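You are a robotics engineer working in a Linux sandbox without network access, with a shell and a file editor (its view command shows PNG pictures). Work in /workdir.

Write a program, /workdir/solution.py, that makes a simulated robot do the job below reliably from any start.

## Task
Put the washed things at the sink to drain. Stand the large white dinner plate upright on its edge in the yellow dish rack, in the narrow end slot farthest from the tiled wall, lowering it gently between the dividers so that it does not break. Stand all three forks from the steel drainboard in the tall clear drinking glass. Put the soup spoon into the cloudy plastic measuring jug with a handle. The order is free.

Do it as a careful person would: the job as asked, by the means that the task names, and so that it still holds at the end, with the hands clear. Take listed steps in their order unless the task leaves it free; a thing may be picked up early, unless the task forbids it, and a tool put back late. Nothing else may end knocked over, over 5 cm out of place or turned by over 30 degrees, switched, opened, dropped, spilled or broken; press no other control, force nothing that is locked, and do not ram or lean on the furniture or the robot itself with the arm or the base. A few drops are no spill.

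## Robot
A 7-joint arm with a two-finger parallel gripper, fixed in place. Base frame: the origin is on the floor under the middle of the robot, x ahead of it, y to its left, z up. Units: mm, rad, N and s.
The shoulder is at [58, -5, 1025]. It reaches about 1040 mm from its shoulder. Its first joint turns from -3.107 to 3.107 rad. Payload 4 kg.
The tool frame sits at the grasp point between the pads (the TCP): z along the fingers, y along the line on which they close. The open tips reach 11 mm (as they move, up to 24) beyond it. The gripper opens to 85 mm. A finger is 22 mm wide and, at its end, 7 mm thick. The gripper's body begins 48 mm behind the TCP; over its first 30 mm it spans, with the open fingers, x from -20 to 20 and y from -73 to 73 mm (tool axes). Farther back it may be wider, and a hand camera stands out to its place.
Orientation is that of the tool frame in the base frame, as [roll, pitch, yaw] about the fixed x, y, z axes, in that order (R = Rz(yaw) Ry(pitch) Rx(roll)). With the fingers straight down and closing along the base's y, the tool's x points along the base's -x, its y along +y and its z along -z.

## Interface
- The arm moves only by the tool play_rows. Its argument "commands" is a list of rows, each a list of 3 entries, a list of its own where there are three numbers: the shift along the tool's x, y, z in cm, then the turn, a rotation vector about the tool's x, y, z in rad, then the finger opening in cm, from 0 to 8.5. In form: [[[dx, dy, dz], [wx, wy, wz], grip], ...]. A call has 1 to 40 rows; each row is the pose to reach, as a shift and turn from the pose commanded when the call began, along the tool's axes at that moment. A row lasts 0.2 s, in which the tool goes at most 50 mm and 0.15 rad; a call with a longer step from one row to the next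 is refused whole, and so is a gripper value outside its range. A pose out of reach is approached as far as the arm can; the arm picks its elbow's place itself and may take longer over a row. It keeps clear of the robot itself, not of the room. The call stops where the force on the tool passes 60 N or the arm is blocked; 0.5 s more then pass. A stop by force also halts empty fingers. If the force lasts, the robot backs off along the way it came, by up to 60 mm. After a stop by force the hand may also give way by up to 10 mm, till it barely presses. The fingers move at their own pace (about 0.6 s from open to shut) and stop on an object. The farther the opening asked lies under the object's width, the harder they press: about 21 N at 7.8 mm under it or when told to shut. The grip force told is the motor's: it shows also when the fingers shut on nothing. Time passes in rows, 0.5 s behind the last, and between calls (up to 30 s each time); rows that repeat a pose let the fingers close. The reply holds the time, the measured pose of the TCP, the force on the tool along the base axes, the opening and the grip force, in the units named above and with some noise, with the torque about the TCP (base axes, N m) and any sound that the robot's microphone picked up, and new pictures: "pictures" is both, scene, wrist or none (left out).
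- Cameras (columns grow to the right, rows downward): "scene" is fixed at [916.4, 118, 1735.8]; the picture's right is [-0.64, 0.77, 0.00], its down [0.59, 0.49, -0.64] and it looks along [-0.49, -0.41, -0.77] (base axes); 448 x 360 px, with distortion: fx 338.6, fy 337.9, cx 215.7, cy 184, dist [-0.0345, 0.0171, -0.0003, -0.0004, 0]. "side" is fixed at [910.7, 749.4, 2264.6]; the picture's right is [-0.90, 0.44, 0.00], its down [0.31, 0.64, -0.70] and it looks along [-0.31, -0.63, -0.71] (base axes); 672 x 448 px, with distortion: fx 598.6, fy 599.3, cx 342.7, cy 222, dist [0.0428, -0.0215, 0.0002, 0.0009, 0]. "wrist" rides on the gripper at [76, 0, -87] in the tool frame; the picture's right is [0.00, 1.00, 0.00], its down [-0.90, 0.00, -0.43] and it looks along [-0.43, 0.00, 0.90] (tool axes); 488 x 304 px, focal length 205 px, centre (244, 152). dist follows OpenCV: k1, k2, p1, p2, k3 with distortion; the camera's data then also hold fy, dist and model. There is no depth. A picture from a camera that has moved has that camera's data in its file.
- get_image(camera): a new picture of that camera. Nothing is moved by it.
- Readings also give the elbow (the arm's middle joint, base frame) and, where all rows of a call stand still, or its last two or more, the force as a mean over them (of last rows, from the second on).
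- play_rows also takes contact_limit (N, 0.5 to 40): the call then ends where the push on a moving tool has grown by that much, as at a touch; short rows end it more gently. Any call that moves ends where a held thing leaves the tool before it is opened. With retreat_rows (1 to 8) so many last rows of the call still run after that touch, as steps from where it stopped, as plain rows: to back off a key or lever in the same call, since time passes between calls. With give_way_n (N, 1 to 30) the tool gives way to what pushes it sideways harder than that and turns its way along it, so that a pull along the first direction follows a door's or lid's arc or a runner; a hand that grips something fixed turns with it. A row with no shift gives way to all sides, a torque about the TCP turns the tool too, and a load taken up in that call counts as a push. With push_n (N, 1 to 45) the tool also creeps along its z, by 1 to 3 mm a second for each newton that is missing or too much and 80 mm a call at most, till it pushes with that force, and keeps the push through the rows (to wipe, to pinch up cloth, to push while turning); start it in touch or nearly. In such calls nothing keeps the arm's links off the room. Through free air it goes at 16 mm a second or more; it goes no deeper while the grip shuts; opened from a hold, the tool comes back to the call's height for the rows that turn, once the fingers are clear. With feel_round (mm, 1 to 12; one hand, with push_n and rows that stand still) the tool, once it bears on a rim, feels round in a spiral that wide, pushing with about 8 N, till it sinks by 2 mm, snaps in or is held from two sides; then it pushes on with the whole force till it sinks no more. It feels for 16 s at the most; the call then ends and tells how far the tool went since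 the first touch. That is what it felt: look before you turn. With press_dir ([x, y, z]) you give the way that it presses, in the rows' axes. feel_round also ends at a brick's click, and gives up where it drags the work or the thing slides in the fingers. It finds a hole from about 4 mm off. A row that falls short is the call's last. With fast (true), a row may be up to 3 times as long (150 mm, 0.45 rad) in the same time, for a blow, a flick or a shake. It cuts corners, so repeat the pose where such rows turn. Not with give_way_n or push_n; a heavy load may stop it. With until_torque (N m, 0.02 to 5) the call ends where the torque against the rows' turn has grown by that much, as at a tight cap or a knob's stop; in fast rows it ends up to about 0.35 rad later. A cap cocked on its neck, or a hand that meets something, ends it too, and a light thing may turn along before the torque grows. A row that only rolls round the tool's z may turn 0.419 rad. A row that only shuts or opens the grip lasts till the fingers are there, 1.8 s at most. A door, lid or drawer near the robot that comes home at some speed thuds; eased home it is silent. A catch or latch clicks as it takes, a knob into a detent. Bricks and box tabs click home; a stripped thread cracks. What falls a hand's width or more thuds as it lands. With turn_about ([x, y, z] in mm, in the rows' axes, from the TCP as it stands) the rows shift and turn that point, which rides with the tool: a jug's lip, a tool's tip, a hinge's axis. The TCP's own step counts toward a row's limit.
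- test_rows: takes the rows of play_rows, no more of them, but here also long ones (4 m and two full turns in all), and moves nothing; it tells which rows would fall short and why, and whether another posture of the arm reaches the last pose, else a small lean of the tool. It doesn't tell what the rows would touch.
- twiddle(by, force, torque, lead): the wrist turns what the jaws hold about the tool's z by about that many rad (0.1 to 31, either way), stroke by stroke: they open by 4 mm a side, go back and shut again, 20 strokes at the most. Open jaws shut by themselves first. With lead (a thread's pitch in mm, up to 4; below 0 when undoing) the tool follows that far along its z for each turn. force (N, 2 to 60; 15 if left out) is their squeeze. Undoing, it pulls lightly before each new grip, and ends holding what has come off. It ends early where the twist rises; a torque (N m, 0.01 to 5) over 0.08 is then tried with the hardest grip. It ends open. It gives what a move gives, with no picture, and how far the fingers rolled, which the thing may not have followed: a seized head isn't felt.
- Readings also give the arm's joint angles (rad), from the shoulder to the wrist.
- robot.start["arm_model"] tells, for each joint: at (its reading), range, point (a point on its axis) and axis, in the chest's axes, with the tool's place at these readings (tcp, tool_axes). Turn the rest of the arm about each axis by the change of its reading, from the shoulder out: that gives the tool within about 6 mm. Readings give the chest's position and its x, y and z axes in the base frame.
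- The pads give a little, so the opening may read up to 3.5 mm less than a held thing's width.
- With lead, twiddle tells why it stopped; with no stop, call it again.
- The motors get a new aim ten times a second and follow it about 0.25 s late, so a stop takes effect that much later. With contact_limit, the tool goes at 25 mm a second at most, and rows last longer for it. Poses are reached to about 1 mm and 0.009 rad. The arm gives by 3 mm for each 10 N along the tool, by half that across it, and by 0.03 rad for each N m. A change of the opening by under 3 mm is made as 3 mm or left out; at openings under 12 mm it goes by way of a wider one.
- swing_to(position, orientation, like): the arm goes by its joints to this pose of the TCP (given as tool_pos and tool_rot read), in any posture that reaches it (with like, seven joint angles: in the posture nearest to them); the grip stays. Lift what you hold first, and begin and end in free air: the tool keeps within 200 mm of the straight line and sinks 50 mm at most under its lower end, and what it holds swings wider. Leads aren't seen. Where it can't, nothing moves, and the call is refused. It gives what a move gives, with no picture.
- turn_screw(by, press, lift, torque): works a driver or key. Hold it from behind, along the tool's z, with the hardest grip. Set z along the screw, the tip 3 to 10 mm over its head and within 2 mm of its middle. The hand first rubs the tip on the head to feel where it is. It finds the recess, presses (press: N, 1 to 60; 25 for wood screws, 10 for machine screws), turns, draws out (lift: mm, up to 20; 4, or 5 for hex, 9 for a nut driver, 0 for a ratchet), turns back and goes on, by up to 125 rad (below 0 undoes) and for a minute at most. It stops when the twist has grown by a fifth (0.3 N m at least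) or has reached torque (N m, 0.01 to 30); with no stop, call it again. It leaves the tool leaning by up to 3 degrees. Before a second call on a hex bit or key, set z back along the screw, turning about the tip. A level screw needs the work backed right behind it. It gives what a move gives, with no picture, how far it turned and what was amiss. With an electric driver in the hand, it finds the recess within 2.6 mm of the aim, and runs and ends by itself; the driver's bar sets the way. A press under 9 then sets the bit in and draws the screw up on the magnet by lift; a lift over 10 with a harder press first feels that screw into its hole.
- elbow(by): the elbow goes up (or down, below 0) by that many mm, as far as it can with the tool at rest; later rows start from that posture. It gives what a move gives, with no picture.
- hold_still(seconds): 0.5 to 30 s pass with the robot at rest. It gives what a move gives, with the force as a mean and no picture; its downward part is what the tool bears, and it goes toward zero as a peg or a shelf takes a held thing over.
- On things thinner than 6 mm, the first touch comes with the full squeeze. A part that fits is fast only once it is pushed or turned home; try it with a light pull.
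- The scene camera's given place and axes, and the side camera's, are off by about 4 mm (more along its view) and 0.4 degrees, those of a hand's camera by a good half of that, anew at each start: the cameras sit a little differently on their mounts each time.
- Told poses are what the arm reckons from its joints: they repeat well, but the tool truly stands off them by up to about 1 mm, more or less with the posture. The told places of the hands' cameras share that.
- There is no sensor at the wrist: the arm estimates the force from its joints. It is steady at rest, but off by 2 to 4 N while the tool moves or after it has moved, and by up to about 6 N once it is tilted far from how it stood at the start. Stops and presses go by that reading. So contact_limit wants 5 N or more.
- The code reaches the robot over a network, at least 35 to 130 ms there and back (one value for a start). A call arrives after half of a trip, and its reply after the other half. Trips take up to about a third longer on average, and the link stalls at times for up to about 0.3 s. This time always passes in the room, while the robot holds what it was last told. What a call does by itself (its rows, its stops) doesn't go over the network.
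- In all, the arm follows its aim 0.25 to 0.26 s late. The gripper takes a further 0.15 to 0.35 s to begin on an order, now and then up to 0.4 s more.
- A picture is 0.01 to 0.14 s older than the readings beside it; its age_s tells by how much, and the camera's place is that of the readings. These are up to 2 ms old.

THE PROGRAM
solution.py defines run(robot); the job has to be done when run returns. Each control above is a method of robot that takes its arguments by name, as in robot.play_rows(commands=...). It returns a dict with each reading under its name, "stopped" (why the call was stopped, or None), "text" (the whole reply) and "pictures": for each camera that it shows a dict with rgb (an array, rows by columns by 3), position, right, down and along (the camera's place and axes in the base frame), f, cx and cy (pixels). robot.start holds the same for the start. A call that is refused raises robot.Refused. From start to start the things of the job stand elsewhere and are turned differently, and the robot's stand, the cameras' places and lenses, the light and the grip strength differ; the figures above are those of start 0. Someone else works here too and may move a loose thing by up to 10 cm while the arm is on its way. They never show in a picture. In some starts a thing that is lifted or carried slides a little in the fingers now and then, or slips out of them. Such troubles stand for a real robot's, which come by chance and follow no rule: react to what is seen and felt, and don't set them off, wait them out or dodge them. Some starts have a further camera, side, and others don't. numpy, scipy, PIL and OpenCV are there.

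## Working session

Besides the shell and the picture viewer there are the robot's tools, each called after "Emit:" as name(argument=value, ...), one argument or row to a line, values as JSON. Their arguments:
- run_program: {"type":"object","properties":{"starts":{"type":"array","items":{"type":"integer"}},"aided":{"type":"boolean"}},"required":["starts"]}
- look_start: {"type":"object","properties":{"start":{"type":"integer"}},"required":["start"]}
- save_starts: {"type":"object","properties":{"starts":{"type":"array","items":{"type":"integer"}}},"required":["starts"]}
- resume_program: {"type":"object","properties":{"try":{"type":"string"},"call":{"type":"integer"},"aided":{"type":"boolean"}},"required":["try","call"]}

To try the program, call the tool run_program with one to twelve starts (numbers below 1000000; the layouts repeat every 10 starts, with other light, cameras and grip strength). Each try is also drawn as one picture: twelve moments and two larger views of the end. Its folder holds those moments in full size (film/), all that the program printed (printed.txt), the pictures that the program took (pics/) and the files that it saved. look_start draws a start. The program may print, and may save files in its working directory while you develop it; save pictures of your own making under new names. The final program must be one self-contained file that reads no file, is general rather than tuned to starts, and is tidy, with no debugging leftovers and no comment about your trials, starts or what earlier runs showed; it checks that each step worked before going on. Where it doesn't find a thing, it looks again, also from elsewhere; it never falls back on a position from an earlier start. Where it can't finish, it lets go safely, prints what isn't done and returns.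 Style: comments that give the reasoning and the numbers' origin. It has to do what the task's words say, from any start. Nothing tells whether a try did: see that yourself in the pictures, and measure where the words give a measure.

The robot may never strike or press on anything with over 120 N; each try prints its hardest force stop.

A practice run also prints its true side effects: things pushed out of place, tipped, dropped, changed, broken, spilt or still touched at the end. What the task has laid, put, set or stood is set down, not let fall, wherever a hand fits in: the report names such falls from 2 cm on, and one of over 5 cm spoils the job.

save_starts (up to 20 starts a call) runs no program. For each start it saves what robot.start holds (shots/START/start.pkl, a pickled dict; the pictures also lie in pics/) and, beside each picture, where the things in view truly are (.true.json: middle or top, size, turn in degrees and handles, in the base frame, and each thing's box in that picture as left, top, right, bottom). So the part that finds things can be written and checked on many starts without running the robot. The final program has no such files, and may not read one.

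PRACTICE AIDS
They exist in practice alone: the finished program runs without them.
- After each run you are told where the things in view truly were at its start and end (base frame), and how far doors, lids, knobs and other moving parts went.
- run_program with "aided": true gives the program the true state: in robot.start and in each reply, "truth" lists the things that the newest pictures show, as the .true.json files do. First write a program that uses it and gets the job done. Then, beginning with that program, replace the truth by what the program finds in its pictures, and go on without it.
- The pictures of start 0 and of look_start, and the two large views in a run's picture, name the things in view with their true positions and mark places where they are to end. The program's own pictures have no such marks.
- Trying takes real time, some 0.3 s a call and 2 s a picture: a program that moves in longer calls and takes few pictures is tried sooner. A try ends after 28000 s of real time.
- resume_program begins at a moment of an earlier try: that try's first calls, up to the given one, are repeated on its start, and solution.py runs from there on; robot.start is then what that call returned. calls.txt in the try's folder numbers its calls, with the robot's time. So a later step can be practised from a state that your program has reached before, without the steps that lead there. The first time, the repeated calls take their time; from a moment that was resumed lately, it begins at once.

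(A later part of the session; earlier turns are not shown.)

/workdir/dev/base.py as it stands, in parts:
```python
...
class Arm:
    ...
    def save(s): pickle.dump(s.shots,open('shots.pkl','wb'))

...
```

Emit:
run_program(
  starts=[122,123,124,125,126,127,128,129,130,131,132,133],
)

```text
start 122: the program ran to its end; ended at 675 s after 282 calls; force stops 0; side effects: none; picture: runs/028_start122/film.png
truly, at the start (base frame, mm): dinner plate middle [558.0, -248.0, 945.0], turned -135.0 degrees; dish rack's front slot top [545.0, -80.0, 861.0], turned -135.0 degrees; fork middle [472.0, -601.0, 857.0], turned -79.0 degrees; tall glass middle [332.0, -283.0, 925.0], turned 122.0 degrees; fork middle [254.0, -450.0, 857.0], turned 41.0 degrees; fork middle [154.0, -555.0, 857.0], turned -48.0 degrees; soup spoon middle [183.0, -390.0, 857.0], turned -135.0 degrees; measuring jug middle [638.0, -575.0, 915.0], turned 134.0 degrees; hood casing middle [-98.0, -788.0, 1208.0], slid to -0.0 (shut 0.0, open 420.0)
truly, at the end (base frame, mm): dinner plate middle [554.0, -98.0, 975.0], turned 55.0 degrees; dish rack's front slot top [545.0, -80.0, 861.0], turned -135.0 degrees; fork middle [328.0, -299.0, 956.0], turned 77.0 degrees; tall glass middle [332.0, -284.0, 925.0], turned 122.0 degrees; fork middle [330.0, -290.0, 956.0], turned 77.0 degrees; fork middle [332.0, -281.0, 956.0], turned 77.0 degrees; soup spoon middle [619.0, -579.0, 943.0], turned 88.0 degrees; measuring jug middle [638.0, -575.0, 915.0], turned 135.0 degrees; dish rack middle [655.0, -191.0, 900.0], turned -135.0 degrees; spray gun lever middle [863.0, -222.0, 1258.0], turned to -0.0 degrees (shut 0.0, open 11.0); spray hose middle [762.0, -184.0, 1506.0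]; spray gun middle [897.0, -215.0, 1282.0], turned -135.0 degrees
truly, parts that move: hood casing slides from 0 (shut) to 420 (open) mm: -0 at the start, -0 to -0 on the way, -0 at the end; spray gun lever turns from 0 (shut) to 11 (open) degrees: -0 at the start, -0 to -0 on the way, -0 at the end; mixer tap lever turns from 0 (shut) to 48 (open) degrees: 0 at the start, 0 to 0 on the way, 0 at the end; dishwasher hood turns from 0 (shut) to 56 (open) degrees: -0 at the start, -0 to -0 on the way, -0 at the end
All done.

start 123: the program ran to its end; ended at 669 s after 290 calls; force stops 0; side effects: none; picture: runs/028_start123/film.png
truly, at the start (base frame, mm): dinner plate middle [488.0, -248.0, 945.0], turned -135.0 degrees; dish rack's front slot top [474.0, -80.0, 861.0], turned -135.0 degrees; fork middle [215.0, -659.0, 857.0], turned -77.0 degrees; tall glass middle [212.0, -254.0, 925.0], turned -37.0 degrees; fork middle [203.0, -483.0, 857.0], turned -135.0 degrees; fork middle [220.0, -372.0, 857.0], turned -134.0 degrees; soup spoon middle [92.0, -377.0, 857.0], turned -127.0 degrees; measuring jug middle [350.0, -428.0, 915.0], turned 45.0 degrees; dish rack middle [585.0, -191.0, 900.0], turned -135.0 degrees
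truly, at the end (base frame, mm): dinner plate middle [488.0, -95.0, 975.0], turned 55.0 degrees; dish rack's front slot top [474.0, -80.0, 861.0], turned -135.0 degrees; fork middle [228.0, -254.0, 956.0], turned 176.0 degrees; tall glass middle [212.0, -254.0, 925.0], turned -37.0 degrees; fork middle [209.0, -253.0, 956.0], turned 176.0 degrees; fork middle [219.0, -252.0, 956.0], turned 176.0 degrees; soup spoon middle [381.0, -406.0, 938.0], turned -163.0 degrees; measuring jug middle [350.0, -428.0, 915.0], turned 45.0 degrees; dish rack middle [585.0, -191.0, 900.0], turned -135.0 degrees; spray gun lever middle [792.0, -222.0, 1258.0], turned to -0.0 degrees (shut 0.0, open 11.0); spray hose middle [691.0, -184.0, 1506.0]; spray gun middle [826.0, -216.0, 1282.0], turned -135.0 degrees
truly, parts that move: spray gun lever turns from 0 (shut) to 11 (open) degrees: -0 at the start, -0 to -0 on the way, -0 at the end; mixer tap lever turns from 0 (shut) to 48 (open) degrees: 0 at the start, 0 to 0 on the way, 0 at the end; dishwasher hood turns from 0 (shut) to 56 (open) degrees: -0 at the start, -0 to -0 on the way, -0 at the end; hood casing slides from 0 (shut) to 420 (open) mm: -0 at the start, -0 to -0 on the way, -0 at the end
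All done.

start 124: the program ran to its end; ended at 751 s after 309 calls; force stops 0; side effects: none; picture: runs/028_start124/film.png
truly, at the start (base frame, mm): dinner plate middle [594.0, -212.0, 945.0], turned -135.0 degrees; dish rack's front slot top [580.0, -45.0, 861.0], turned -135.0 degrees; fork middle [325.0, -616.0, 857.0], turned -105.0 degrees; tall glass middle [418.0, -330.0, 925.0], turned -173.0 degrees; fork middle [409.0, -469.0, 857.0], turned 122.0 degrees; fork middle [176.0, -446.0, 857.0], turned -123.0 degrees; soup spoon middle [283.0, -247.0, 857.0], turned 41.0 degrees; measuring jug middle [616.0, -529.0, 915.0], turned -145.0 degrees
truly, at the end (base frame, mm): dinner plate middle [589.0, -63.0, 975.0], turned 55.0 degrees; dish rack's front slot top [580.0, -45.0, 861.0], turned -135.0 degrees; fork middle [433.0, -337.0, 956.0], turned 164.0 degrees; tall glass middle [418.0, -332.0, 925.0], turned -172.0 degrees; fork middle [415.0, -331.0, 956.0], turned 164.0 degrees; fork middle [425.0, -333.0, 956.0], turned 164.0 degrees; soup spoon middle [594.0, -566.0, 945.0], turned 85.0 degrees; measuring jug middle [616.0, -529.0, 915.0], turned -145.0 degrees; dish rack middle [691.0, -155.0, 900.0], turned -135.0 degrees; spray gun lever middle [898.0, -187.0, 1258.0], turned to -0.0 degrees (shut 0.0, open 11.0); spray hose middle [797.0, -149.0, 1506.0]; spray gun middle [932.0, -180.0, 1282.0], turned -135.0 degrees
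truly, parts that move: hood casing slides from 0 (shut) to 420 (open) mm: -0 at the start, -0 to -0 on the way, -0 at the end; dishwasher hood turns from 0 (shut) to 56 (open) degrees: -0 at the start, -0 to -0 on the way, -0 at the end; mixer tap lever turns from 0 (shut) to 48 (open) degrees: 0 at the start, 0 to 0 on the way, 0 at the end; spray gun lever turns from 0 (shut) to 11 (open) degrees: -0 at the start, -0 to -0 on the way, -0 at the end
Trouble: the spoon is no longer where it was.
All done.

start 125: the program ran to its end; ended at 795 s after 335 calls; force stops 0; side effects: none; picture: runs/028_start125/film.png
truly, at the start (base frame, mm): dinner plate middle [523.0, -283.0, 945.0], turned -135.0 degrees; dish rack's front slot top [510.0, -116.0, 861.0], turned -135.0 degrees; fork middle [284.0, -565.0, 857.0], turned -135.0 degrees; tall glass middle [329.0, -395.0, 925.0], turned -160.0 degrees; fork middle [238.0, -519.0, 857.0], turned -135.0 degrees; fork middle [73.0, -576.0, 857.0], turned 154.0 degrees; soup spoon middle [148.0, -425.0, 857.0], turned -135.0 degrees; measuring jug middle [305.0, -699.0, 915.0], turned 72.0 degrees
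truly, at the end (base frame, mm): dinner plate middle [522.0, -131.0, 975.0], turned 55.0 degrees; dish rack's front slot top [510.0, -116.0, 861.0], turned -135.0 degrees; fork middle [336.0, -394.0, 956.0], turned -180.0 degrees; tall glass middle [329.0, -396.0, 925.0], turned -159.0 degrees; fork middle [345.0, -395.0, 956.0], turned -179.0 degrees; fork middle [327.0, -396.0, 956.0], turned -179.0 degrees; soup spoon middle [323.0, -684.0, 938.0], turned 131.0 degrees; measuring jug middle [305.0, -699.0, 915.0], turned 73.0 degrees; dish rack middle [620.0, -226.0, 900.0], turned -135.0 degrees; spray gun lever middle [828.0, -257.0, 1258.0], turned to -0.0 degrees (shut 0.0, open 11.0); spray hose middle [727.0, -220.0, 1506.0]; spray gun middle [861.0, -251.0, 1282.0], turned -135.0 degrees
truly, parts that move: spray gun lever turns from 0 (shut) to 11 (open) degrees: -0 at the start, -0 to -0 on the way, -0 at the end; mixer tap lever turns from 0 (shut) to 48 (open) degrees: 0 at the start, 0 to 0 on the way, 0 at the end; dishwasher hood turns from 0 (shut) to 56 (open) degrees: -0 at the start, -0 to -0 on the way, -0 at the end; hood casing slides from 0 (shut) to 420 (open) mm: -0 at the start, -0 to -0 on the way, -0 at the end
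Trouble: the fingers have shut to 0 mm, which is not the fork's width.
All done.

start 126: the program ran to its end; ended at 650 s after 272 calls; force stops 0; side effects: none; picture: runs/028_start126/film.png
truly, at the start (base frame, mm): dinner plate middle [594.0, -212.0, 945.0], turned -135.0 degrees; dish rack's front slot top [580.0, -45.0, 861.0], turned -135.0 degrees; fork middle [307.0, -555.0, 857.0], turned -136.0 degrees; tall glass middle [331.0, -230.0, 925.0], turned -6.0 degrees; fork middle [309.0, -448.0, 857.0], turned -135.0 degrees; fork middle [263.0, -402.0, 857.0], turned -135.0 degrees; soup spoon middle [219.0, -354.0, 857.0], turned -135.0 degrees; measuring jug middle [490.0, -543.0, 915.0], turned 57.0 degrees; hood casing middle [-62.0, -752.0, 1208.0], slid to -0.0 (shut 0.0, open 420.0); dishwasher hood middle [-46.0, -768.0, 1088.0], turned to -0.0 degrees (shut 0.0, open 56.0)
truly, at the end (base frame, mm): dinner plate middle [589.0, -63.0, 975.0], turned 55.0 degrees; dish rack's front slot top [580.0, -45.0, 861.0], turned -135.0 degrees; fork middle [329.0, -238.0, 956.0], turned 105.0 degrees; tall glass middle [331.0, -231.0, 925.0], turned -6.0 degrees; fork middle [334.0, -246.0, 956.0], turned 105.0 degrees; fork middle [330.0, -227.0, 956.0], turned 101.0 degrees; soup spoon middle [527.0, -521.0, 945.0], turned 176.0 degrees; measuring jug middle [491.0, -543.0, 915.0], turned 57.0 degrees; dish rack middle [691.0, -155.0, 900.0], turned -135.0 degrees; spray gun lever middle [898.0, -187.0, 1258.0], turned to -0.0 degrees (shut 0.0, open 11.0); spray hose middle [797.0, -149.0, 1506.0]; spray gun middle [932.0, -180.0, 1282.0], turned -135.0 degrees
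truly, parts that move: hood casing slides from 0 (shut) to 420 (open) mm: -0 at the start, -0 to -0 on the way, -0 at the end; dishwasher hood turns from 0 (shut) to 56 (open) degrees: -0 at the start, -0 to -0 on the way, -0 at the end; spray gun lever turns from 0 (shut) to 11 (open) degrees: -0 at the start, -0 to -0 on the way, -0 at the end; mixer tap lever turns from 0 (shut) to 48 (open) degrees: 0 at the start, 0 to 0 on the way, 0 at the end
All done.

start 127: the program ran to its end; ended at 649 s after 273 calls; force stops 0; side effects: none; picture: runs/028_start127/film.png
truly, at the start (base frame, mm): dinner plate middle [558.0, -248.0, 945.0], turned -135.0 degrees; dish rack's front slot top [545.0, -81.0, 861.0], turned -135.0 degrees; fork middle [335.0, -629.0, 857.0], turned -66.0 degrees; tall glass middle [351.0, -343.0, 925.0], turned 8.0 degrees; fork middle [427.0, -441.0, 857.0], turned 76.0 degrees; fork middle [227.0, -437.0, 857.0], turned -135.0 degrees; soup spoon middle [183.0, -390.0, 857.0], turned -135.0 degrees; measuring jug middle [534.0, -558.0, 915.0], turned -153.0 degrees
truly, at the end (base frame, mm): dinner plate middle [555.0, -97.0, 975.0], turned 55.0 degrees; dish rack's front slot top [545.0, -81.0, 861.0], turned -135.0 degrees; fork middle [367.0, -342.0, 956.0], turned -177.0 degrees; tall glass middle [352.0, -343.0, 925.0], turned 9.0 degrees; fork middle [358.0, -341.0, 956.0], turned -177.0 degrees; fork middle [348.0, -342.0, 956.0], turned -177.0 degrees; soup spoon middle [524.0, -575.0, 938.0], turned 161.0 degrees; measuring jug middle [534.0, -557.0, 915.0], turned -152.0 degrees; dish rack middle [655.0, -191.0, 900.0], turned -135.0 degrees; spray gun lever middle [863.0, -222.0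, 1258.0], turned to -0.0 degrees (shut 0.0, open 11.0); spray hose middle [762.0, -185.0, 1506.0]; spray gun middle [897.0, -216.0, 1282.0], turned -135.0 degrees
truly, parts that move: spray gun lever turns from 0 (shut) to 11 (open) degrees: -0 at the start, -0 to -0 on the way, -0 at the end; mixer tap lever turns from 0 (shut) to 48 (open) degrees: 0 at the start, 0 to 0 on the way, 0 at the end; dishwasher hood turns from 0 (shut) to 56 (open) degrees: -0 at the start, -0 to -0 on the way, -0 at the end; hood casing slides from 0 (shut) to 420 (open) mm: -0 at the start, -0 to -0 on the way, -0 at the end
All done.

start 128: the program ran to its end; ended at 654 s after 275 calls; force stops 0; side effects: none; picture: runs/028_start128/film.png
truly, at the start (base frame, mm): dinner plate middle [558.0, -248.0, 945.0], turned -135.0 degrees; dish rack's front slot top [545.0, -80.0, 861.0], turned -135.0 degrees; fork middle [345.0, -707.0, 857.0], turned 83.0 degrees; tall glass middle [289.0, -273.0, 925.0], turned 167.0 degrees; fork middle [398.0, -417.0, 857.0], turned 43.0 degrees; fork middle [293.0, -439.0, 857.0], turned 54.0 degrees; soup spoon middle [183.0, -390.0, 857.0], turned -135.0 degrees; measuring jug middle [520.0, -599.0, 915.0], turned 156.0 degrees
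truly, at the end (base frame, mm): dinner plate middle [555.0, -97.0, 975.0], turned 55.0 degrees; dish rack's front slot top [545.0, -80.0, 861.0], turned -135.0 degrees; fork middle [290.0, -270.0, 956.0], turned 74.0 degrees; tall glass middle [289.0, -273.0, 925.0], turned 167.0 degrees; fork middle [285.0, -288.0, 956.0], turned 74.0 degrees; fork middle [287.0, -280.0, 956.0], turned 74.0 degrees; soup spoon middle [518.0, -594.0, 944.0], turned 162.0 degrees; measuring jug middle [520.0, -599.0, 915.0], turned 156.0 degrees; dish rack middle [655.0, -191.0, 900.0], turned -135.0 degrees; spray gun lever middle [863.0, -222.0, 1258.0], turned to -0.0 degrees (shut 0.0, open 11.0); spray hose middle [762.0, -184.0, 1506.0]; spray gun middle [897.0, -215.0, 1282.0], turned -135.0 degrees
truly, parts that move: spray gun lever turns from 0 (shut) to 11 (open) degrees: -0 at the start, -0 to -0 on the way, -0 at the end; mixer tap lever turns from 0 (shut) to 48 (open) degrees: 0 at the start, 0 to 0 on the way, 0 at the end; dishwasher hood turns from 0 (shut) to 56 (open) degrees: -0 at the start, -0 to -0 on the way, -0 at the end; hood casing slides from 0 (shut) to 420 (open) mm: -0 at the start, -0 to -0 on the way, -0 at the end
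All done.

start 129: the program ran to its end; ended at 626 s after 266 calls; force stops 0; side effects: none; picture: runs/028_start129/film.png
truly, at the start (base frame, mm): dinner plate middle [558.0, -248.0, 945.0], turned -135.0 degrees; dish rack's front slot top [545.0, -80.0, 861.0], turned -135.0 degrees; fork middle [347.0, -757.0, 857.0], turned -35.0 degrees; tall glass middle [369.0, -344.0, 925.0], turned -34.0 degrees; fork middle [482.0, -549.0, 857.0], turned 9.0 degrees; fork middle [202.0, -460.0, 857.0], turned -126.0 degrees; soup spoon middle [183.0, -390.0, 857.0], turned -135.0 degrees; measuring jug middle [303.0, -523.0, 915.0], turned 44.0 degrees; dish rack middle [655.0, -191.0, 900.0], turned -135.0 degrees
truly, at the end (base frame, mm): dinner plate middle [554.0, -98.0, 975.0], turned 55.0 degrees; dish rack's front slot top [545.0, -81.0, 861.0], turned -135.0 degrees; fork middle [368.0, -346.0, 956.0], turned -160.0 degrees; tall glass middle [369.0, -343.0, 925.0], turned -34.0 degrees; fork middle [376.0, -343.0, 956.0], turned -160.0 degrees; fork middle [384.0, -339.0, 956.0], turned -160.0 degrees; soup spoon middle [332.0, -514.0, 938.0], turned 142.0 degrees; measuring jug middle [303.0, -523.0, 915.0], turned 44.0 degrees; dish rack middle [655.0, -191.0, 900.0], turned -135.0 degrees; spray gun lever middle [863.0, -222.0, 1258.0], turned to -0.0 degrees (shut 0.0, open 11.0); spray hose middle [762.0, -184.0, 1506.0]; spray gun middle [897.0, -215.0, 1282.0], turned -135.0 degrees
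truly, parts that move: spray gun lever turns from 0 (shut) to 11 (open) degrees: -0 at the start, -0 to -0 on the way, -0 at the end; mixer tap lever turns from 0 (shut) to 48 (open) degrees: 0 at the start, 0 to 0 on the way, 0 at the end; dishwasher hood turns from 0 (shut) to 56 (open) degrees: -0 at the start, -0 to -0 on the way, -0 at the end
All done.

start 130: the program ran to its end; ended at 733 s after 293 calls; force stops 0; side effects: none; picture: runs/028_start130/film.png
truly, at the start (base frame, mm): dinner plate middle [594.0, -283.0, 945.0], turned -135.0 degrees; dish rack's front slot top [580.0, -116.0, 861.0], turned -135.0 degrees; fork middle [322.0, -639.0, 857.0], turned 140.0 degrees; tall glass middle [422.0, -462.0, 925.0], turned 105.0 degrees; fork middle [214.0, -610.0, 857.0], turned 138.0 degrees; fork middle [266.0, -466.0, 857.0], turned 48.0 degrees; soup spoon middle [219.0, -425.0, 857.0], turned -135.0 degrees; measuring jug middle [515.0, -620.0, 915.0], turned -65.0 degrees
truly, at the end (base frame, mm): dinner plate middle [587.0, -136.0, 975.0], turned 55.0 degrees; dish rack's front slot top [580.0, -116.0, 861.0], turned -135.0 degrees; fork middle [420.0, -469.0, 956.0], turned 80.0 degrees; tall glass middle [423.0, -462.0, 925.0], turned 104.0 degrees; fork middle [423.0, -459.0, 956.0], turned 80.0 degrees; fork middle [420.0, -478.0, 956.0], turned 81.0 degrees; soup spoon middle [549.0, -651.0, 945.0], turned 165.0 degrees; measuring jug middle [516.0, -620.0, 915.0], turned -65.0 degrees; dish rack middle [691.0, -226.0, 900.0], turned -135.0 degrees; spray gun lever middle [898.0, -257.0, 1258.0], turned to -0.0 degrees (shut 0.0, open 11.0); spray hose middle [797.0, -220.0, 1506.0]; spray gun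 middle [932.0, -251.0, 1282.0], turned -135.0 degrees
truly, parts that move: spray gun lever turns from 0 (shut) to 11 (open) degrees: -0 at the start, -0 to -0 on the way, -0 at the end; mixer tap lever turns from 0 (shut) to 48 (open) degrees: 0 at the start, 0 to 0 on the way, 0 at the end; dishwasher hood turns from 0 (shut) to 56 (open) degrees: -0 at the start, -0 to -0 on the way, -0 at the end; hood casing slides from 0 (shut) to 420 (open) mm: -0 at the start, -0 to -0 on the way, -0 at the end
All done.

start 131: the program ran to its end; ended at 705 s after 295 calls; force stops 0; side effects: none; picture: runs/028_start131/film.png
truly, at the start (base frame, mm): dinner plate middle [523.0, -283.0, 945.0], turned -135.0 degrees; dish rack's front slot top [510.0, -116.0, 861.0], turned -135.0 degrees; fork middle [341.0, -670.0, 857.0], turned 142.0 degrees; tall glass middle [329.0, -343.0, 925.0], turned -131.0 degrees; fork middle [371.0, -501.0, 857.0], turned -174.0 degrees; fork middle [151.0, -618.0, 857.0], turned -34.0 degrees; soup spoon middle [204.0, -419.0, 857.0], turned -120.0 degrees; measuring jug middle [555.0, -626.0, 915.0], turned 69.0 degrees
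truly, at the end (base frame, mm): dinner plate middle [513.0, -128.0, 980.0], turned 48.0 degrees; dish rack's front slot top [510.0, -116.0, 861.0], turned -135.0 degrees; fork middle [336.0, -344.0, 956.0], turned 165.0 degrees; tall glass middle [329.0, -343.0, 925.0], turned -131.0 degrees; fork middle [344.0, -346.0, 956.0], turned 166.0 degrees; fork middle [327.0, -342.0, 956.0], turned 165.0 degrees; soup spoon middle [586.0, -599.0, 943.0], turned -178.0 degrees; measuring jug middle [555.0, -626.0, 915.0], turned 69.0 degrees; dish rack middle [620.0, -226.0, 900.0], turned -135.0 degrees; spray gun lever middle [828.0, -257.0, 1258.0], turned to -0.0 degrees (shut 0.0, open 11.0); spray hose middle [727.0, -220.0, 1506.0]; spray gun middle [861.0, -251.0, 1282.0], turned -135.0 degrees
truly, parts that move: spray gun lever turns from 0 (shut) to 11 (open) degrees: -0 at the start, -0 to -0 on the way, -0 at the end; mixer tap lever turns from 0 (shut) to 48 (open) degrees: 0 at the start, 0 to 0 on the way, 0 at the end; dishwasher hood turns from 0 (shut) to 56 (open) degrees: -0 at the start, -0 to -0 on the way, -0 at the end; hood casing slides from 0 (shut) to 420 (open) mm: -0 at the start, -0 to -0 on the way, -0 at the end
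All done.

start 132: the program ran to its end; ended at 686 s after 281 calls; force stops 0; side effects: none; picture: runs/028_start132/film.png
truly, at the start (base frame, mm): dinner plate middle [558.0, -248.0, 945.0], turned -135.0 degrees; dish rack's front slot top [545.0, -81.0, 861.0], turned -135.0 degrees; fork middle [472.0, -601.0, 857.0], turned -79.0 degrees; tall glass middle [332.0, -284.0, 925.0], turned 122.0 degrees; fork middle [254.0, -450.0, 857.0], turned 41.0 degrees; fork middle [154.0, -555.0, 857.0], turned -48.0 degrees; soup spoon middle [183.0, -390.0, 857.0], turned -135.0 degrees; measuring jug middle [638.0, -575.0, 915.0], turned 134.0 degrees
truly, at the end (base frame, mm): dinner plate middle [557.0, -95.0, 975.0], turned 55.0 degrees; dish rack's front slot top [545.0, -81.0, 861.0], turned -135.0 degrees; fork middle [348.0, -280.0, 956.0], turned -172.0 degrees; tall glass middle [332.0, -282.0, 925.0], turned 120.0 degrees; fork middle [339.0, -282.0, 956.0], turned -174.0 degrees; fork middle [330.0, -283.0, 956.0], turned -174.0 degrees; soup spoon middle [641.0, -567.0, 945.0], turned 147.0 degrees; measuring jug middle [638.0, -575.0, 915.0], turned 134.0 degrees; dish rack middle [655.0, -191.0, 900.0], turned -135.0 degrees; spray gun lever middle [863.0, -222.0, 1258.0], turned to -0.0 degrees (shut 0.0, open 11.0); spray hose middle [762.0, -185.0, 1506.0]; spray gun middle [897.0, -216.0, 1282.0], turned -135.0 degrees
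truly, parts that move: spray gun lever turns from 0 (shut) to 11 (open) degrees: -0 at the start, -0 to -0 on the way, -0 at the end; mixer tap lever turns from 0 (shut) to 48 (open) degrees: 0 at the start, 0 to 0 on the way, 0 at the end; dishwasher hood turns from 0 (shut) to 56 (open) degrees: -0 at the start, -0 to -0 on the way, -0 at the end; hood casing slides from 0 (shut) to 420 (open) mm: -0 at the start, -0 to -0 on the way, -0 at the end
All done.

start 133: the program ran to its end; ended at 653 s after 277 calls; force stops 0; side effects: none; picture: runs/028_start133/film.png
truly, at the start (base frame, mm): dinner plate middle [488.0, -248.0, 945.0], turned -135.0 degrees; dish rack's front slot top [474.0, -80.0, 861.0], turned -135.0 degrees; fork middle [215.0, -659.0, 857.0], turned -77.0 degrees; tall glass middle [212.0, -254.0, 925.0], turned -37.0 degrees; fork middle [203.0, -483.0, 857.0], turned -135.0 degrees; fork middle [220.0, -372.0, 857.0], turned -134.0 degrees; soup spoon middle [92.0, -377.0, 857.0], turned -127.0 degrees; measuring jug middle [350.0, -428.0, 915.0], turned 45.0 degrees
truly, at the end (base frame, mm): dinner plate middle [483.0, -99.0, 975.0], turned 55.0 degrees; dish rack's front slot top [474.0, -81.0, 861.0], turned -135.0 degrees; fork middle [228.0, -257.0, 956.0], turned 165.0 degrees; tall glass middle [212.0, -255.0, 925.0], turned -36.0 degrees; fork middle [209.0, -254.0, 956.0], turned 168.0 degrees; fork middle [220.0, -253.0, 956.0], turned 166.0 degrees; soup spoon middle [390.0, -417.0, 943.0], turned 160.0 degrees; measuring jug middle [350.0, -428.0, 915.0], turned 45.0 degrees; dish rack middle [585.0, -191.0, 900.0], turned -135.0 degrees; spray gun lever middle [792.0, -222.0, 1258.0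], turned to -0.0 degrees (shut 0.0, open 11.0); spray hose middle [691.0, -184.0, 1506.0]; spray gun middle [826.0, -216.0, 1282.0], turned -135.0 degrees
truly, parts that move: spray gun lever turns from 0 (shut) to 11 (open) degrees: -0 at the start, -0 to -0 on the way, -0 at the end; mixer tap lever turns from 0 (shut) to 48 (open) degrees: 0 at the start, 0 to 0 on the way, 0 at the end; dishwasher hood turns from 0 (shut) to 56 (open) degrees: -0 at the start, -0 to -0 on the way, -0 at the end; hood casing slides from 0 (shut) to 420 (open) mm: -0 at the start, -0 to -0 on the way, -0 at the end
All done.
```

```bash
cd /workdir; ls runs/028_start131/film; python3 - <<'EOF'
from PIL import Image, ImageDraw
import glob, numpy as np
W=Image.new('RGB',(4*448,3*360))
for k,s in enumerate(range(122,134)):
    f=sorted(glob.glob(f'runs/028_start{s}/film/*.png'))[-1]
    im=Image.open(f).convert('RGB'); a=np.array(im)/255.
    g=np.log(0.35)/np.log(max(np.median(a),0.03)); im=Image.fromarray((255*a**min(g,1)).astype('uint8')).resize((448,360))
    ImageDraw.Draw(im).text((4,4),str(s),fill=(255,255,0)); W.paste(im,(k%4*448,k//4*360))
W.save('viz/ends.png')
EOF
```

```text
00_0s.png
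01_27s.png
02_49s.png
03_86s.png
04_129s.png
05_171s.png
06_222s.png
07_286s.png
08_357s.png
09_451s.png
10_561s.png
11_705s.png
```

View /workdir/viz/ends.png

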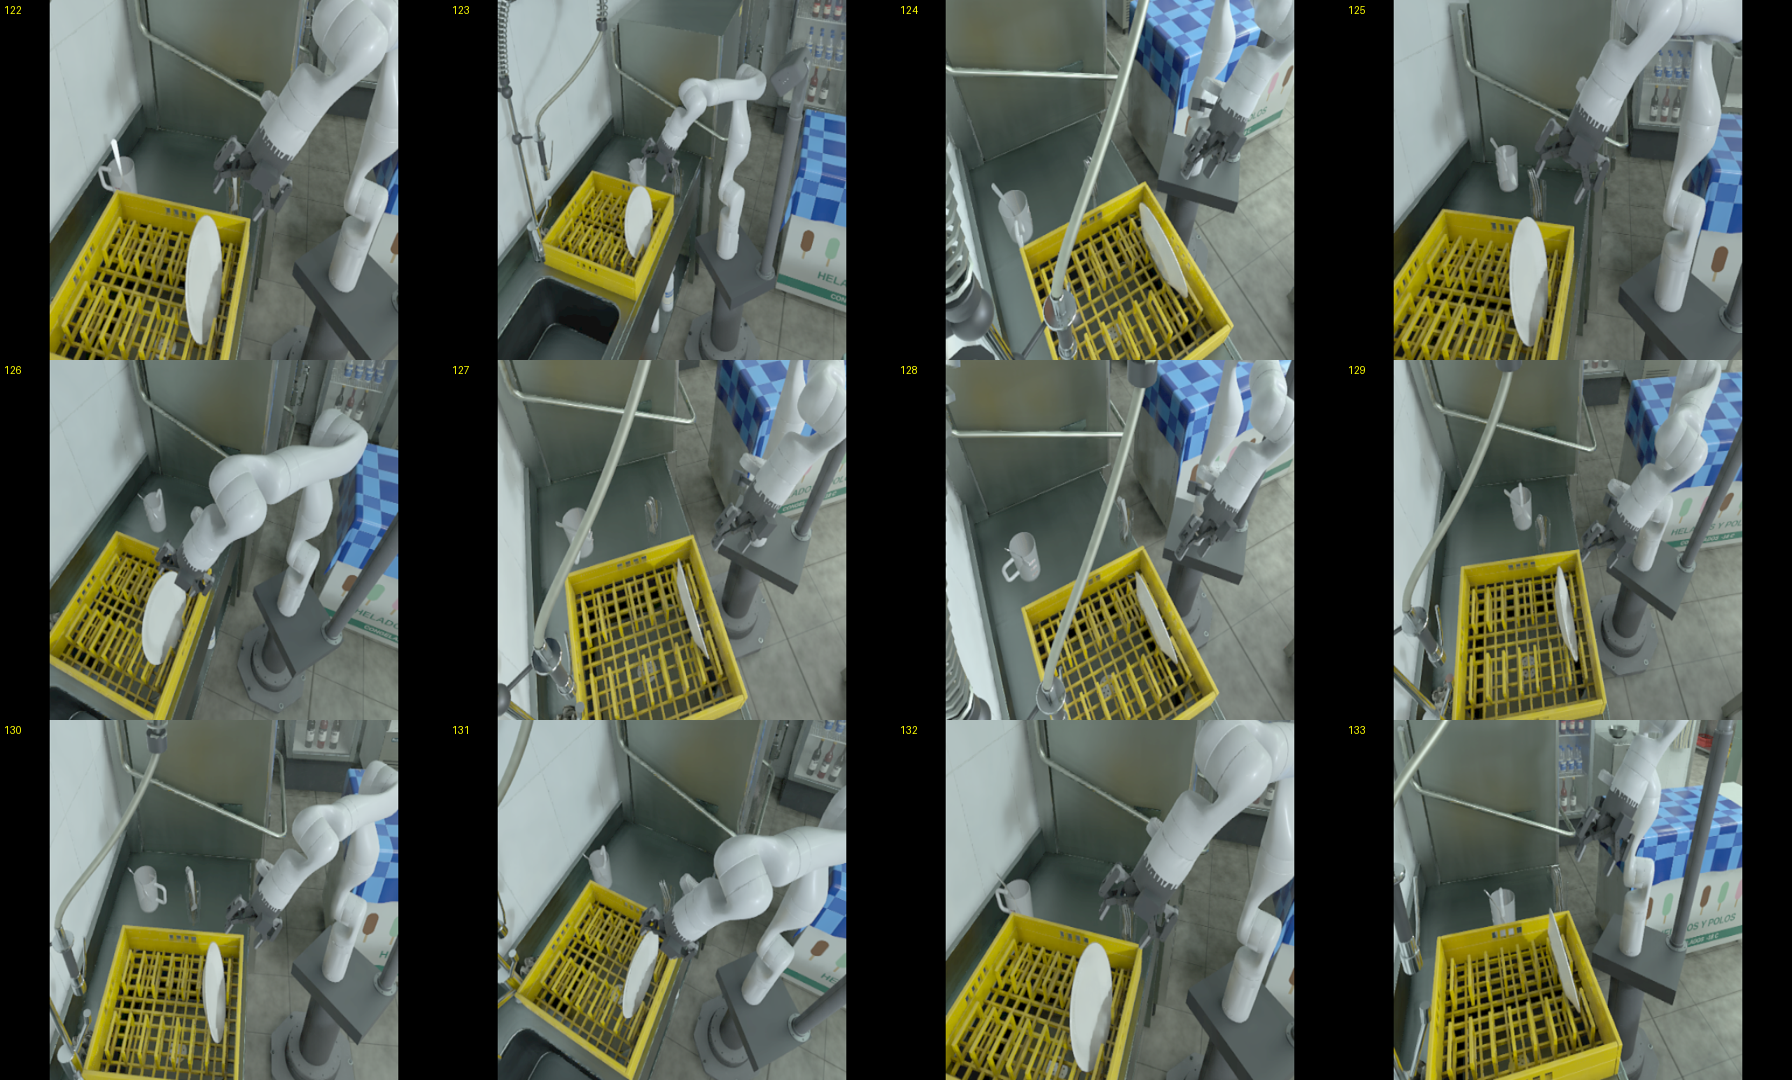

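View /workdir/runs/028_start131/film.png

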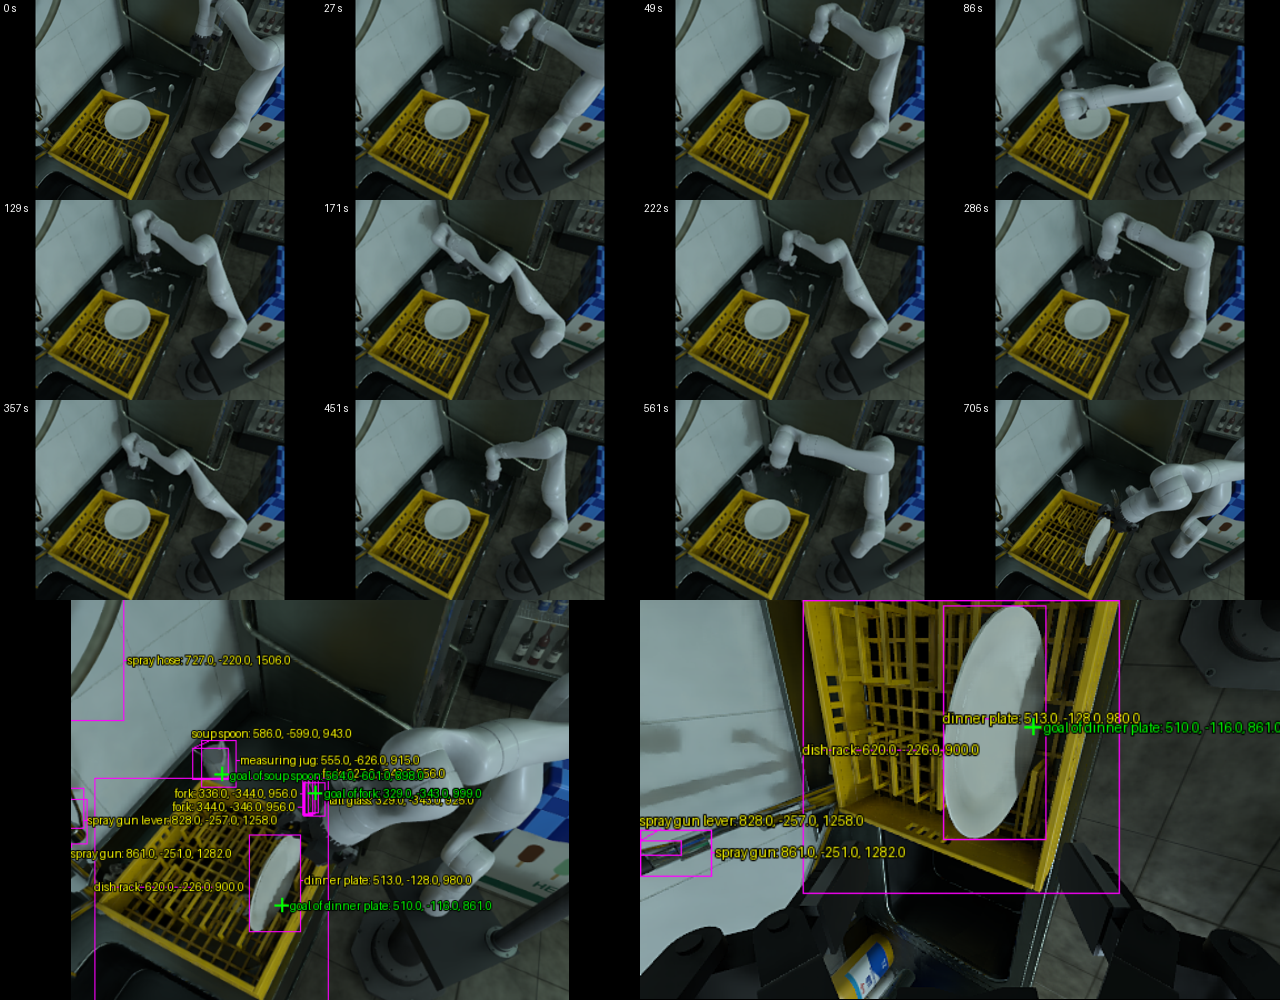

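```bash
cd /workdir && cat t.py; for r in 124 125; do echo == $r; awk '{printf "%s:%s ", $1, substr($4,1,2)} END{print ""}' runs/028_start$r/calls.txt | fold -w 220; done
```

```text
import sys; sys.path.insert(0,'/workdir/dev')
from new import *
def img(run,call):
    P,calls=pics(run); n=[int(c[0]) for c in calls if c[3]=='get_image']; f=list(P.values())[1:][n.index(call)]
    return f
if __name__=='__main__':
  ims=[]
  for c in map(int,sys.argv[2:]):
    v=load(img(sys.argv[1],c),rackat(655,-191)); ims.append(label(show(v,1),f'call {c}'))
  sheet(ims,3)
== 124
1:ho 2:pl 3:sw 4:sw 5:sw 6:sw 7:ge 8:sw 9:ge 10:pl 11:sw 12:sw 13:ge 14:sw 15:ge 16:sw 17:sw 18:sw 19:sw 20:ge 21:sw 22:sw 23:sw 24:sw 25:ge 26:sw 27:sw 28:ge 29:sw 30:ge 31:sw 32:sw 33:ge 34:sw 35:sw 36:sw 37:sw 38:ge 3
9:sw 40:ge 41:sw 42:ge 43:sw 44:ge 45:pl 46:sw 47:ge 48:pl 49:ge 50:pl 51:pl 52:pl 53:ge 54:pl 55:pl 56:ge 57:sw 58:sw 59:sw 60:ge 61:sw 62:ge 63:pl 64:ge 65:pl 66:ge 67:pl 68:pl 69:pl 70:pl 71:pl 72:sw 73:sw 74:sw 75:ge
 76:pl 77:ge 78:pl 79:pl 80:pl 81:ge 82:pl 83:pl 84:ge 85:sw 86:sw 87:ge 88:sw 89:sw 90:ge 91:pl 92:ge 93:pl 94:ge 95:pl 96:pl 97:pl 98:pl 99:pl 100:sw 101:sw 102:sw 103:ge 104:pl 105:ge 106:pl 107:pl 108:pl 109:ge 110:p
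l 111:pl 112:sw 113:sw 114:ge 115:pl 116:pl 117:pl 118:pl 119:pl 120:sw 121:sw 122:sw 123:sw 124:sw 125:ge 126:pl 127:ge 128:pl 129:pl 130:pl 131:ge 132:pl 133:pl 134:ge 135:sw 136:sw 137:ge 138:sw 139:sw 140:ge 141:sw 1
42:ge 143:pl 144:ge 145:pl 146:ge 147:pl 148:pl 149:pl 150:pl 151:pl 152:sw 153:sw 154:sw 155:sw 156:sw 157:ge 158:pl 159:ge 160:pl 161:pl 162:sw 163:sw 164:ge 165:sw 166:sw 167:ge 168:sw 169:sw 170:sw 171:ge 172:sw 173:
sw 174:sw 175:ge 176:sw 177:ge 178:sw 179:sw 180:ge 181:sw 182:ge 183:sw 184:ge 185:sw 186:ge 187:sw 188:sw 189:ge 190:pl 191:sw 192:sw 193:sw 194:sw 195:sw 196:ge 197:pl 198:ge 199:pl 200:pl 201:pl 202:ge 203:pl 204:pl 
205:ge 206:sw 207:sw 208:sw 209:ge 210:sw 211:sw 212:sw 213:ge 214:pl 215:ge 216:pl 217:ge 218:pl 219:pl 220:pl 221:pl 222:pl 223:sw 224:sw 225:ge 226:sw 227:sw 228:ge 229:sw 230:sw 231:sw 232:sw 233:ge 234:sw 235:sw 236
:sw 237:ge 238:sw 239:sw 240:sw 241:ge 242:sw 243:sw 244:ge 245:sw 246:sw 247:sw 248:sw 249:sw 250:ge 251:sw 252:sw 253:sw 254:ge 255:sw 256:ge 257:sw 258:sw 259:ge 260:pl 261:sw 262:sw 263:ge 264:sw 265:sw 266:sw 267:ge
 268:pl 269:sw 270:sw 271:sw 272:sw 273:sw 274:ge 275:pl 276:ge 277:pl 278:pl 279:pl 280:pl 281:ge 282:pl 283:pl 284:ge 285:pl 286:pl 287:pl 288:pl 289:pl 290:pl 291:pl 292:pl 293:pl 294:pl 295:pl 296:pl 297:pl 298:pl 29
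9:pl 300:pl 301:pl 302:pl 303:pl 304:pl 305:pl 306:pl 307:pl 308:pl 309:ge 
== 125
1:ho 2:pl 3:sw 4:ge 5:sw 6:sw 7:sw 8:ge 9:pl 10:sw 11:sw 12:ge 13:sw 14:ge 15:sw 16:sw 17:ge 18:sw 19:sw 20:sw 21:ge 22:sw 23:ge 24:sw 25:sw 26:ge 27:sw 28:sw 29:ge 30:sw 31:sw 32:ge 33:sw 34:ge 35:sw 36:sw 37:ge 38:pl 3
9:sw 40:sw 41:ge 42:pl 43:ge 44:pl 45:pl 46:pl 47:ge 48:pl 49:pl 50:sw 51:sw 52:ge 53:pl 54:pl 55:pl 56:pl 57:pl 58:sw 59:sw 60:ge 61:pl 62:ge 63:pl 64:pl 65:pl 66:ge 67:pl 68:pl 69:ge 70:sw 71:sw 72:ge 73:sw 74:sw 75:sw
 76:ge 77:sw 78:ge 79:pl 80:ge 81:pl 82:ge 83:pl 84:pl 85:pl 86:pl 87:pl 88:sw 89:ge 90:pl 91:ge 92:pl 93:pl 94:pl 95:ge 96:pl 97:pl 98:sw 99:sw 100:ge 101:pl 102:pl 103:pl 104:pl 105:pl 106:sw 107:sw 108:ge 109:pl 110:g
e 111:pl 112:pl 113:pl 114:ge 115:pl 116:pl 117:ge 118:sw 119:sw 120:sw 121:ge 122:sw 123:sw 124:ge 125:sw 126:sw 127:ge 128:pl 129:ge 130:pl 131:ge 132:pl 133:pl 134:pl 135:pl 136:pl 137:sw 138:sw 139:sw 140:ge 141:pl 1
42:ge 143:pl 144:pl 145:pl 146:ge 147:pl 148:pl 149:pl 150:pl 151:sw 152:sw 153:ge 154:sw 155:ge 156:sw 157:sw 158:ge 159:sw 160:ge 161:sw 162:ge 163:sw 164:ge 165:sw 166:sw 167:ge 168:sw 169:sw 170:ge 171:sw 172:sw 173:
sw 174:ge 175:sw 176:sw 177:ge 178:pl 179:sw 180:sw 181:sw 182:ge 183:pl 184:ge 185:pl 186:pl 187:pl 188:ge 189:pl 190:pl 191:sw 192:sw 193:sw 194:ge 195:pl 196:pl 197:pl 198:pl 199:pl 200:sw 201:sw 202:sw 203:sw 204:sw 
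205:ge 206:pl 207:ge 208:pl 209:pl 210:pl 211:ge 212:pl 213:pl 214:ge 215:sw 216:sw 217:ge 218:sw 219:sw 220:sw 221:ge 222:sw 223:ge 224:pl 225:ge 226:pl 227:ge 228:pl 229:pl 230:pl 231:pl 232:pl 233:sw 234:sw 235:sw 236
:ge 237:pl 238:ge 239:pl 240:pl 241:pl 242:ge 243:pl 244:pl 245:ge 246:sw 247:sw 248:ge 249:sw 250:sw 251:sw 252:ge 253:sw 254:ge 255:pl 256:ge 257:pl 258:ge 259:pl 260:pl 261:pl 262:pl 263:pl 264:sw 265:ge 266:sw 267:ge
 268:sw 269:sw 270:ge 271:sw 272:sw 273:ge 274:sw 275:sw 276:ge 277:sw 278:ge 279:sw 280:ge 281:sw 282:sw 283:sw 284:sw 285:ge 286:sw 287:ge 288:sw 289:sw 290:ge 291:pl 292:sw 293:ge 294:sw 295:sw 296:ge 297:pl 298:sw 29
9:sw 300:ge 301:pl 302:ge 303:pl 304:pl 305:pl 306:pl 307:ge 308:pl 309:pl 310:ge 311:pl 312:pl 313:pl 314:pl 315:pl 316:pl 317:pl 318:pl 319:pl 320:pl 321:pl 322:pl 323:pl 324:pl 325:pl 326:pl 327:pl 328:pl 329:pl 330:p
l 331:pl 332:pl 333:pl 334:pl 335:ge 
```

```bash
cd /workdir && python3 t.py 028_start124 157 159 198 && cp viz/a.png viz/b.png && python3 t.py 028_start125 140 142 146 153 155 158 && python3 -c "
from PIL import Image
a=Image.open('viz/b.png'); b=Image.open('viz/a.png'); W=Image.new('RGB',(a.width,a.height+b.height)); W.paste(a,(0,0)); W.paste(b,(0,a.height)); W.save('viz/c.png')"
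```

```text
(no output)
```

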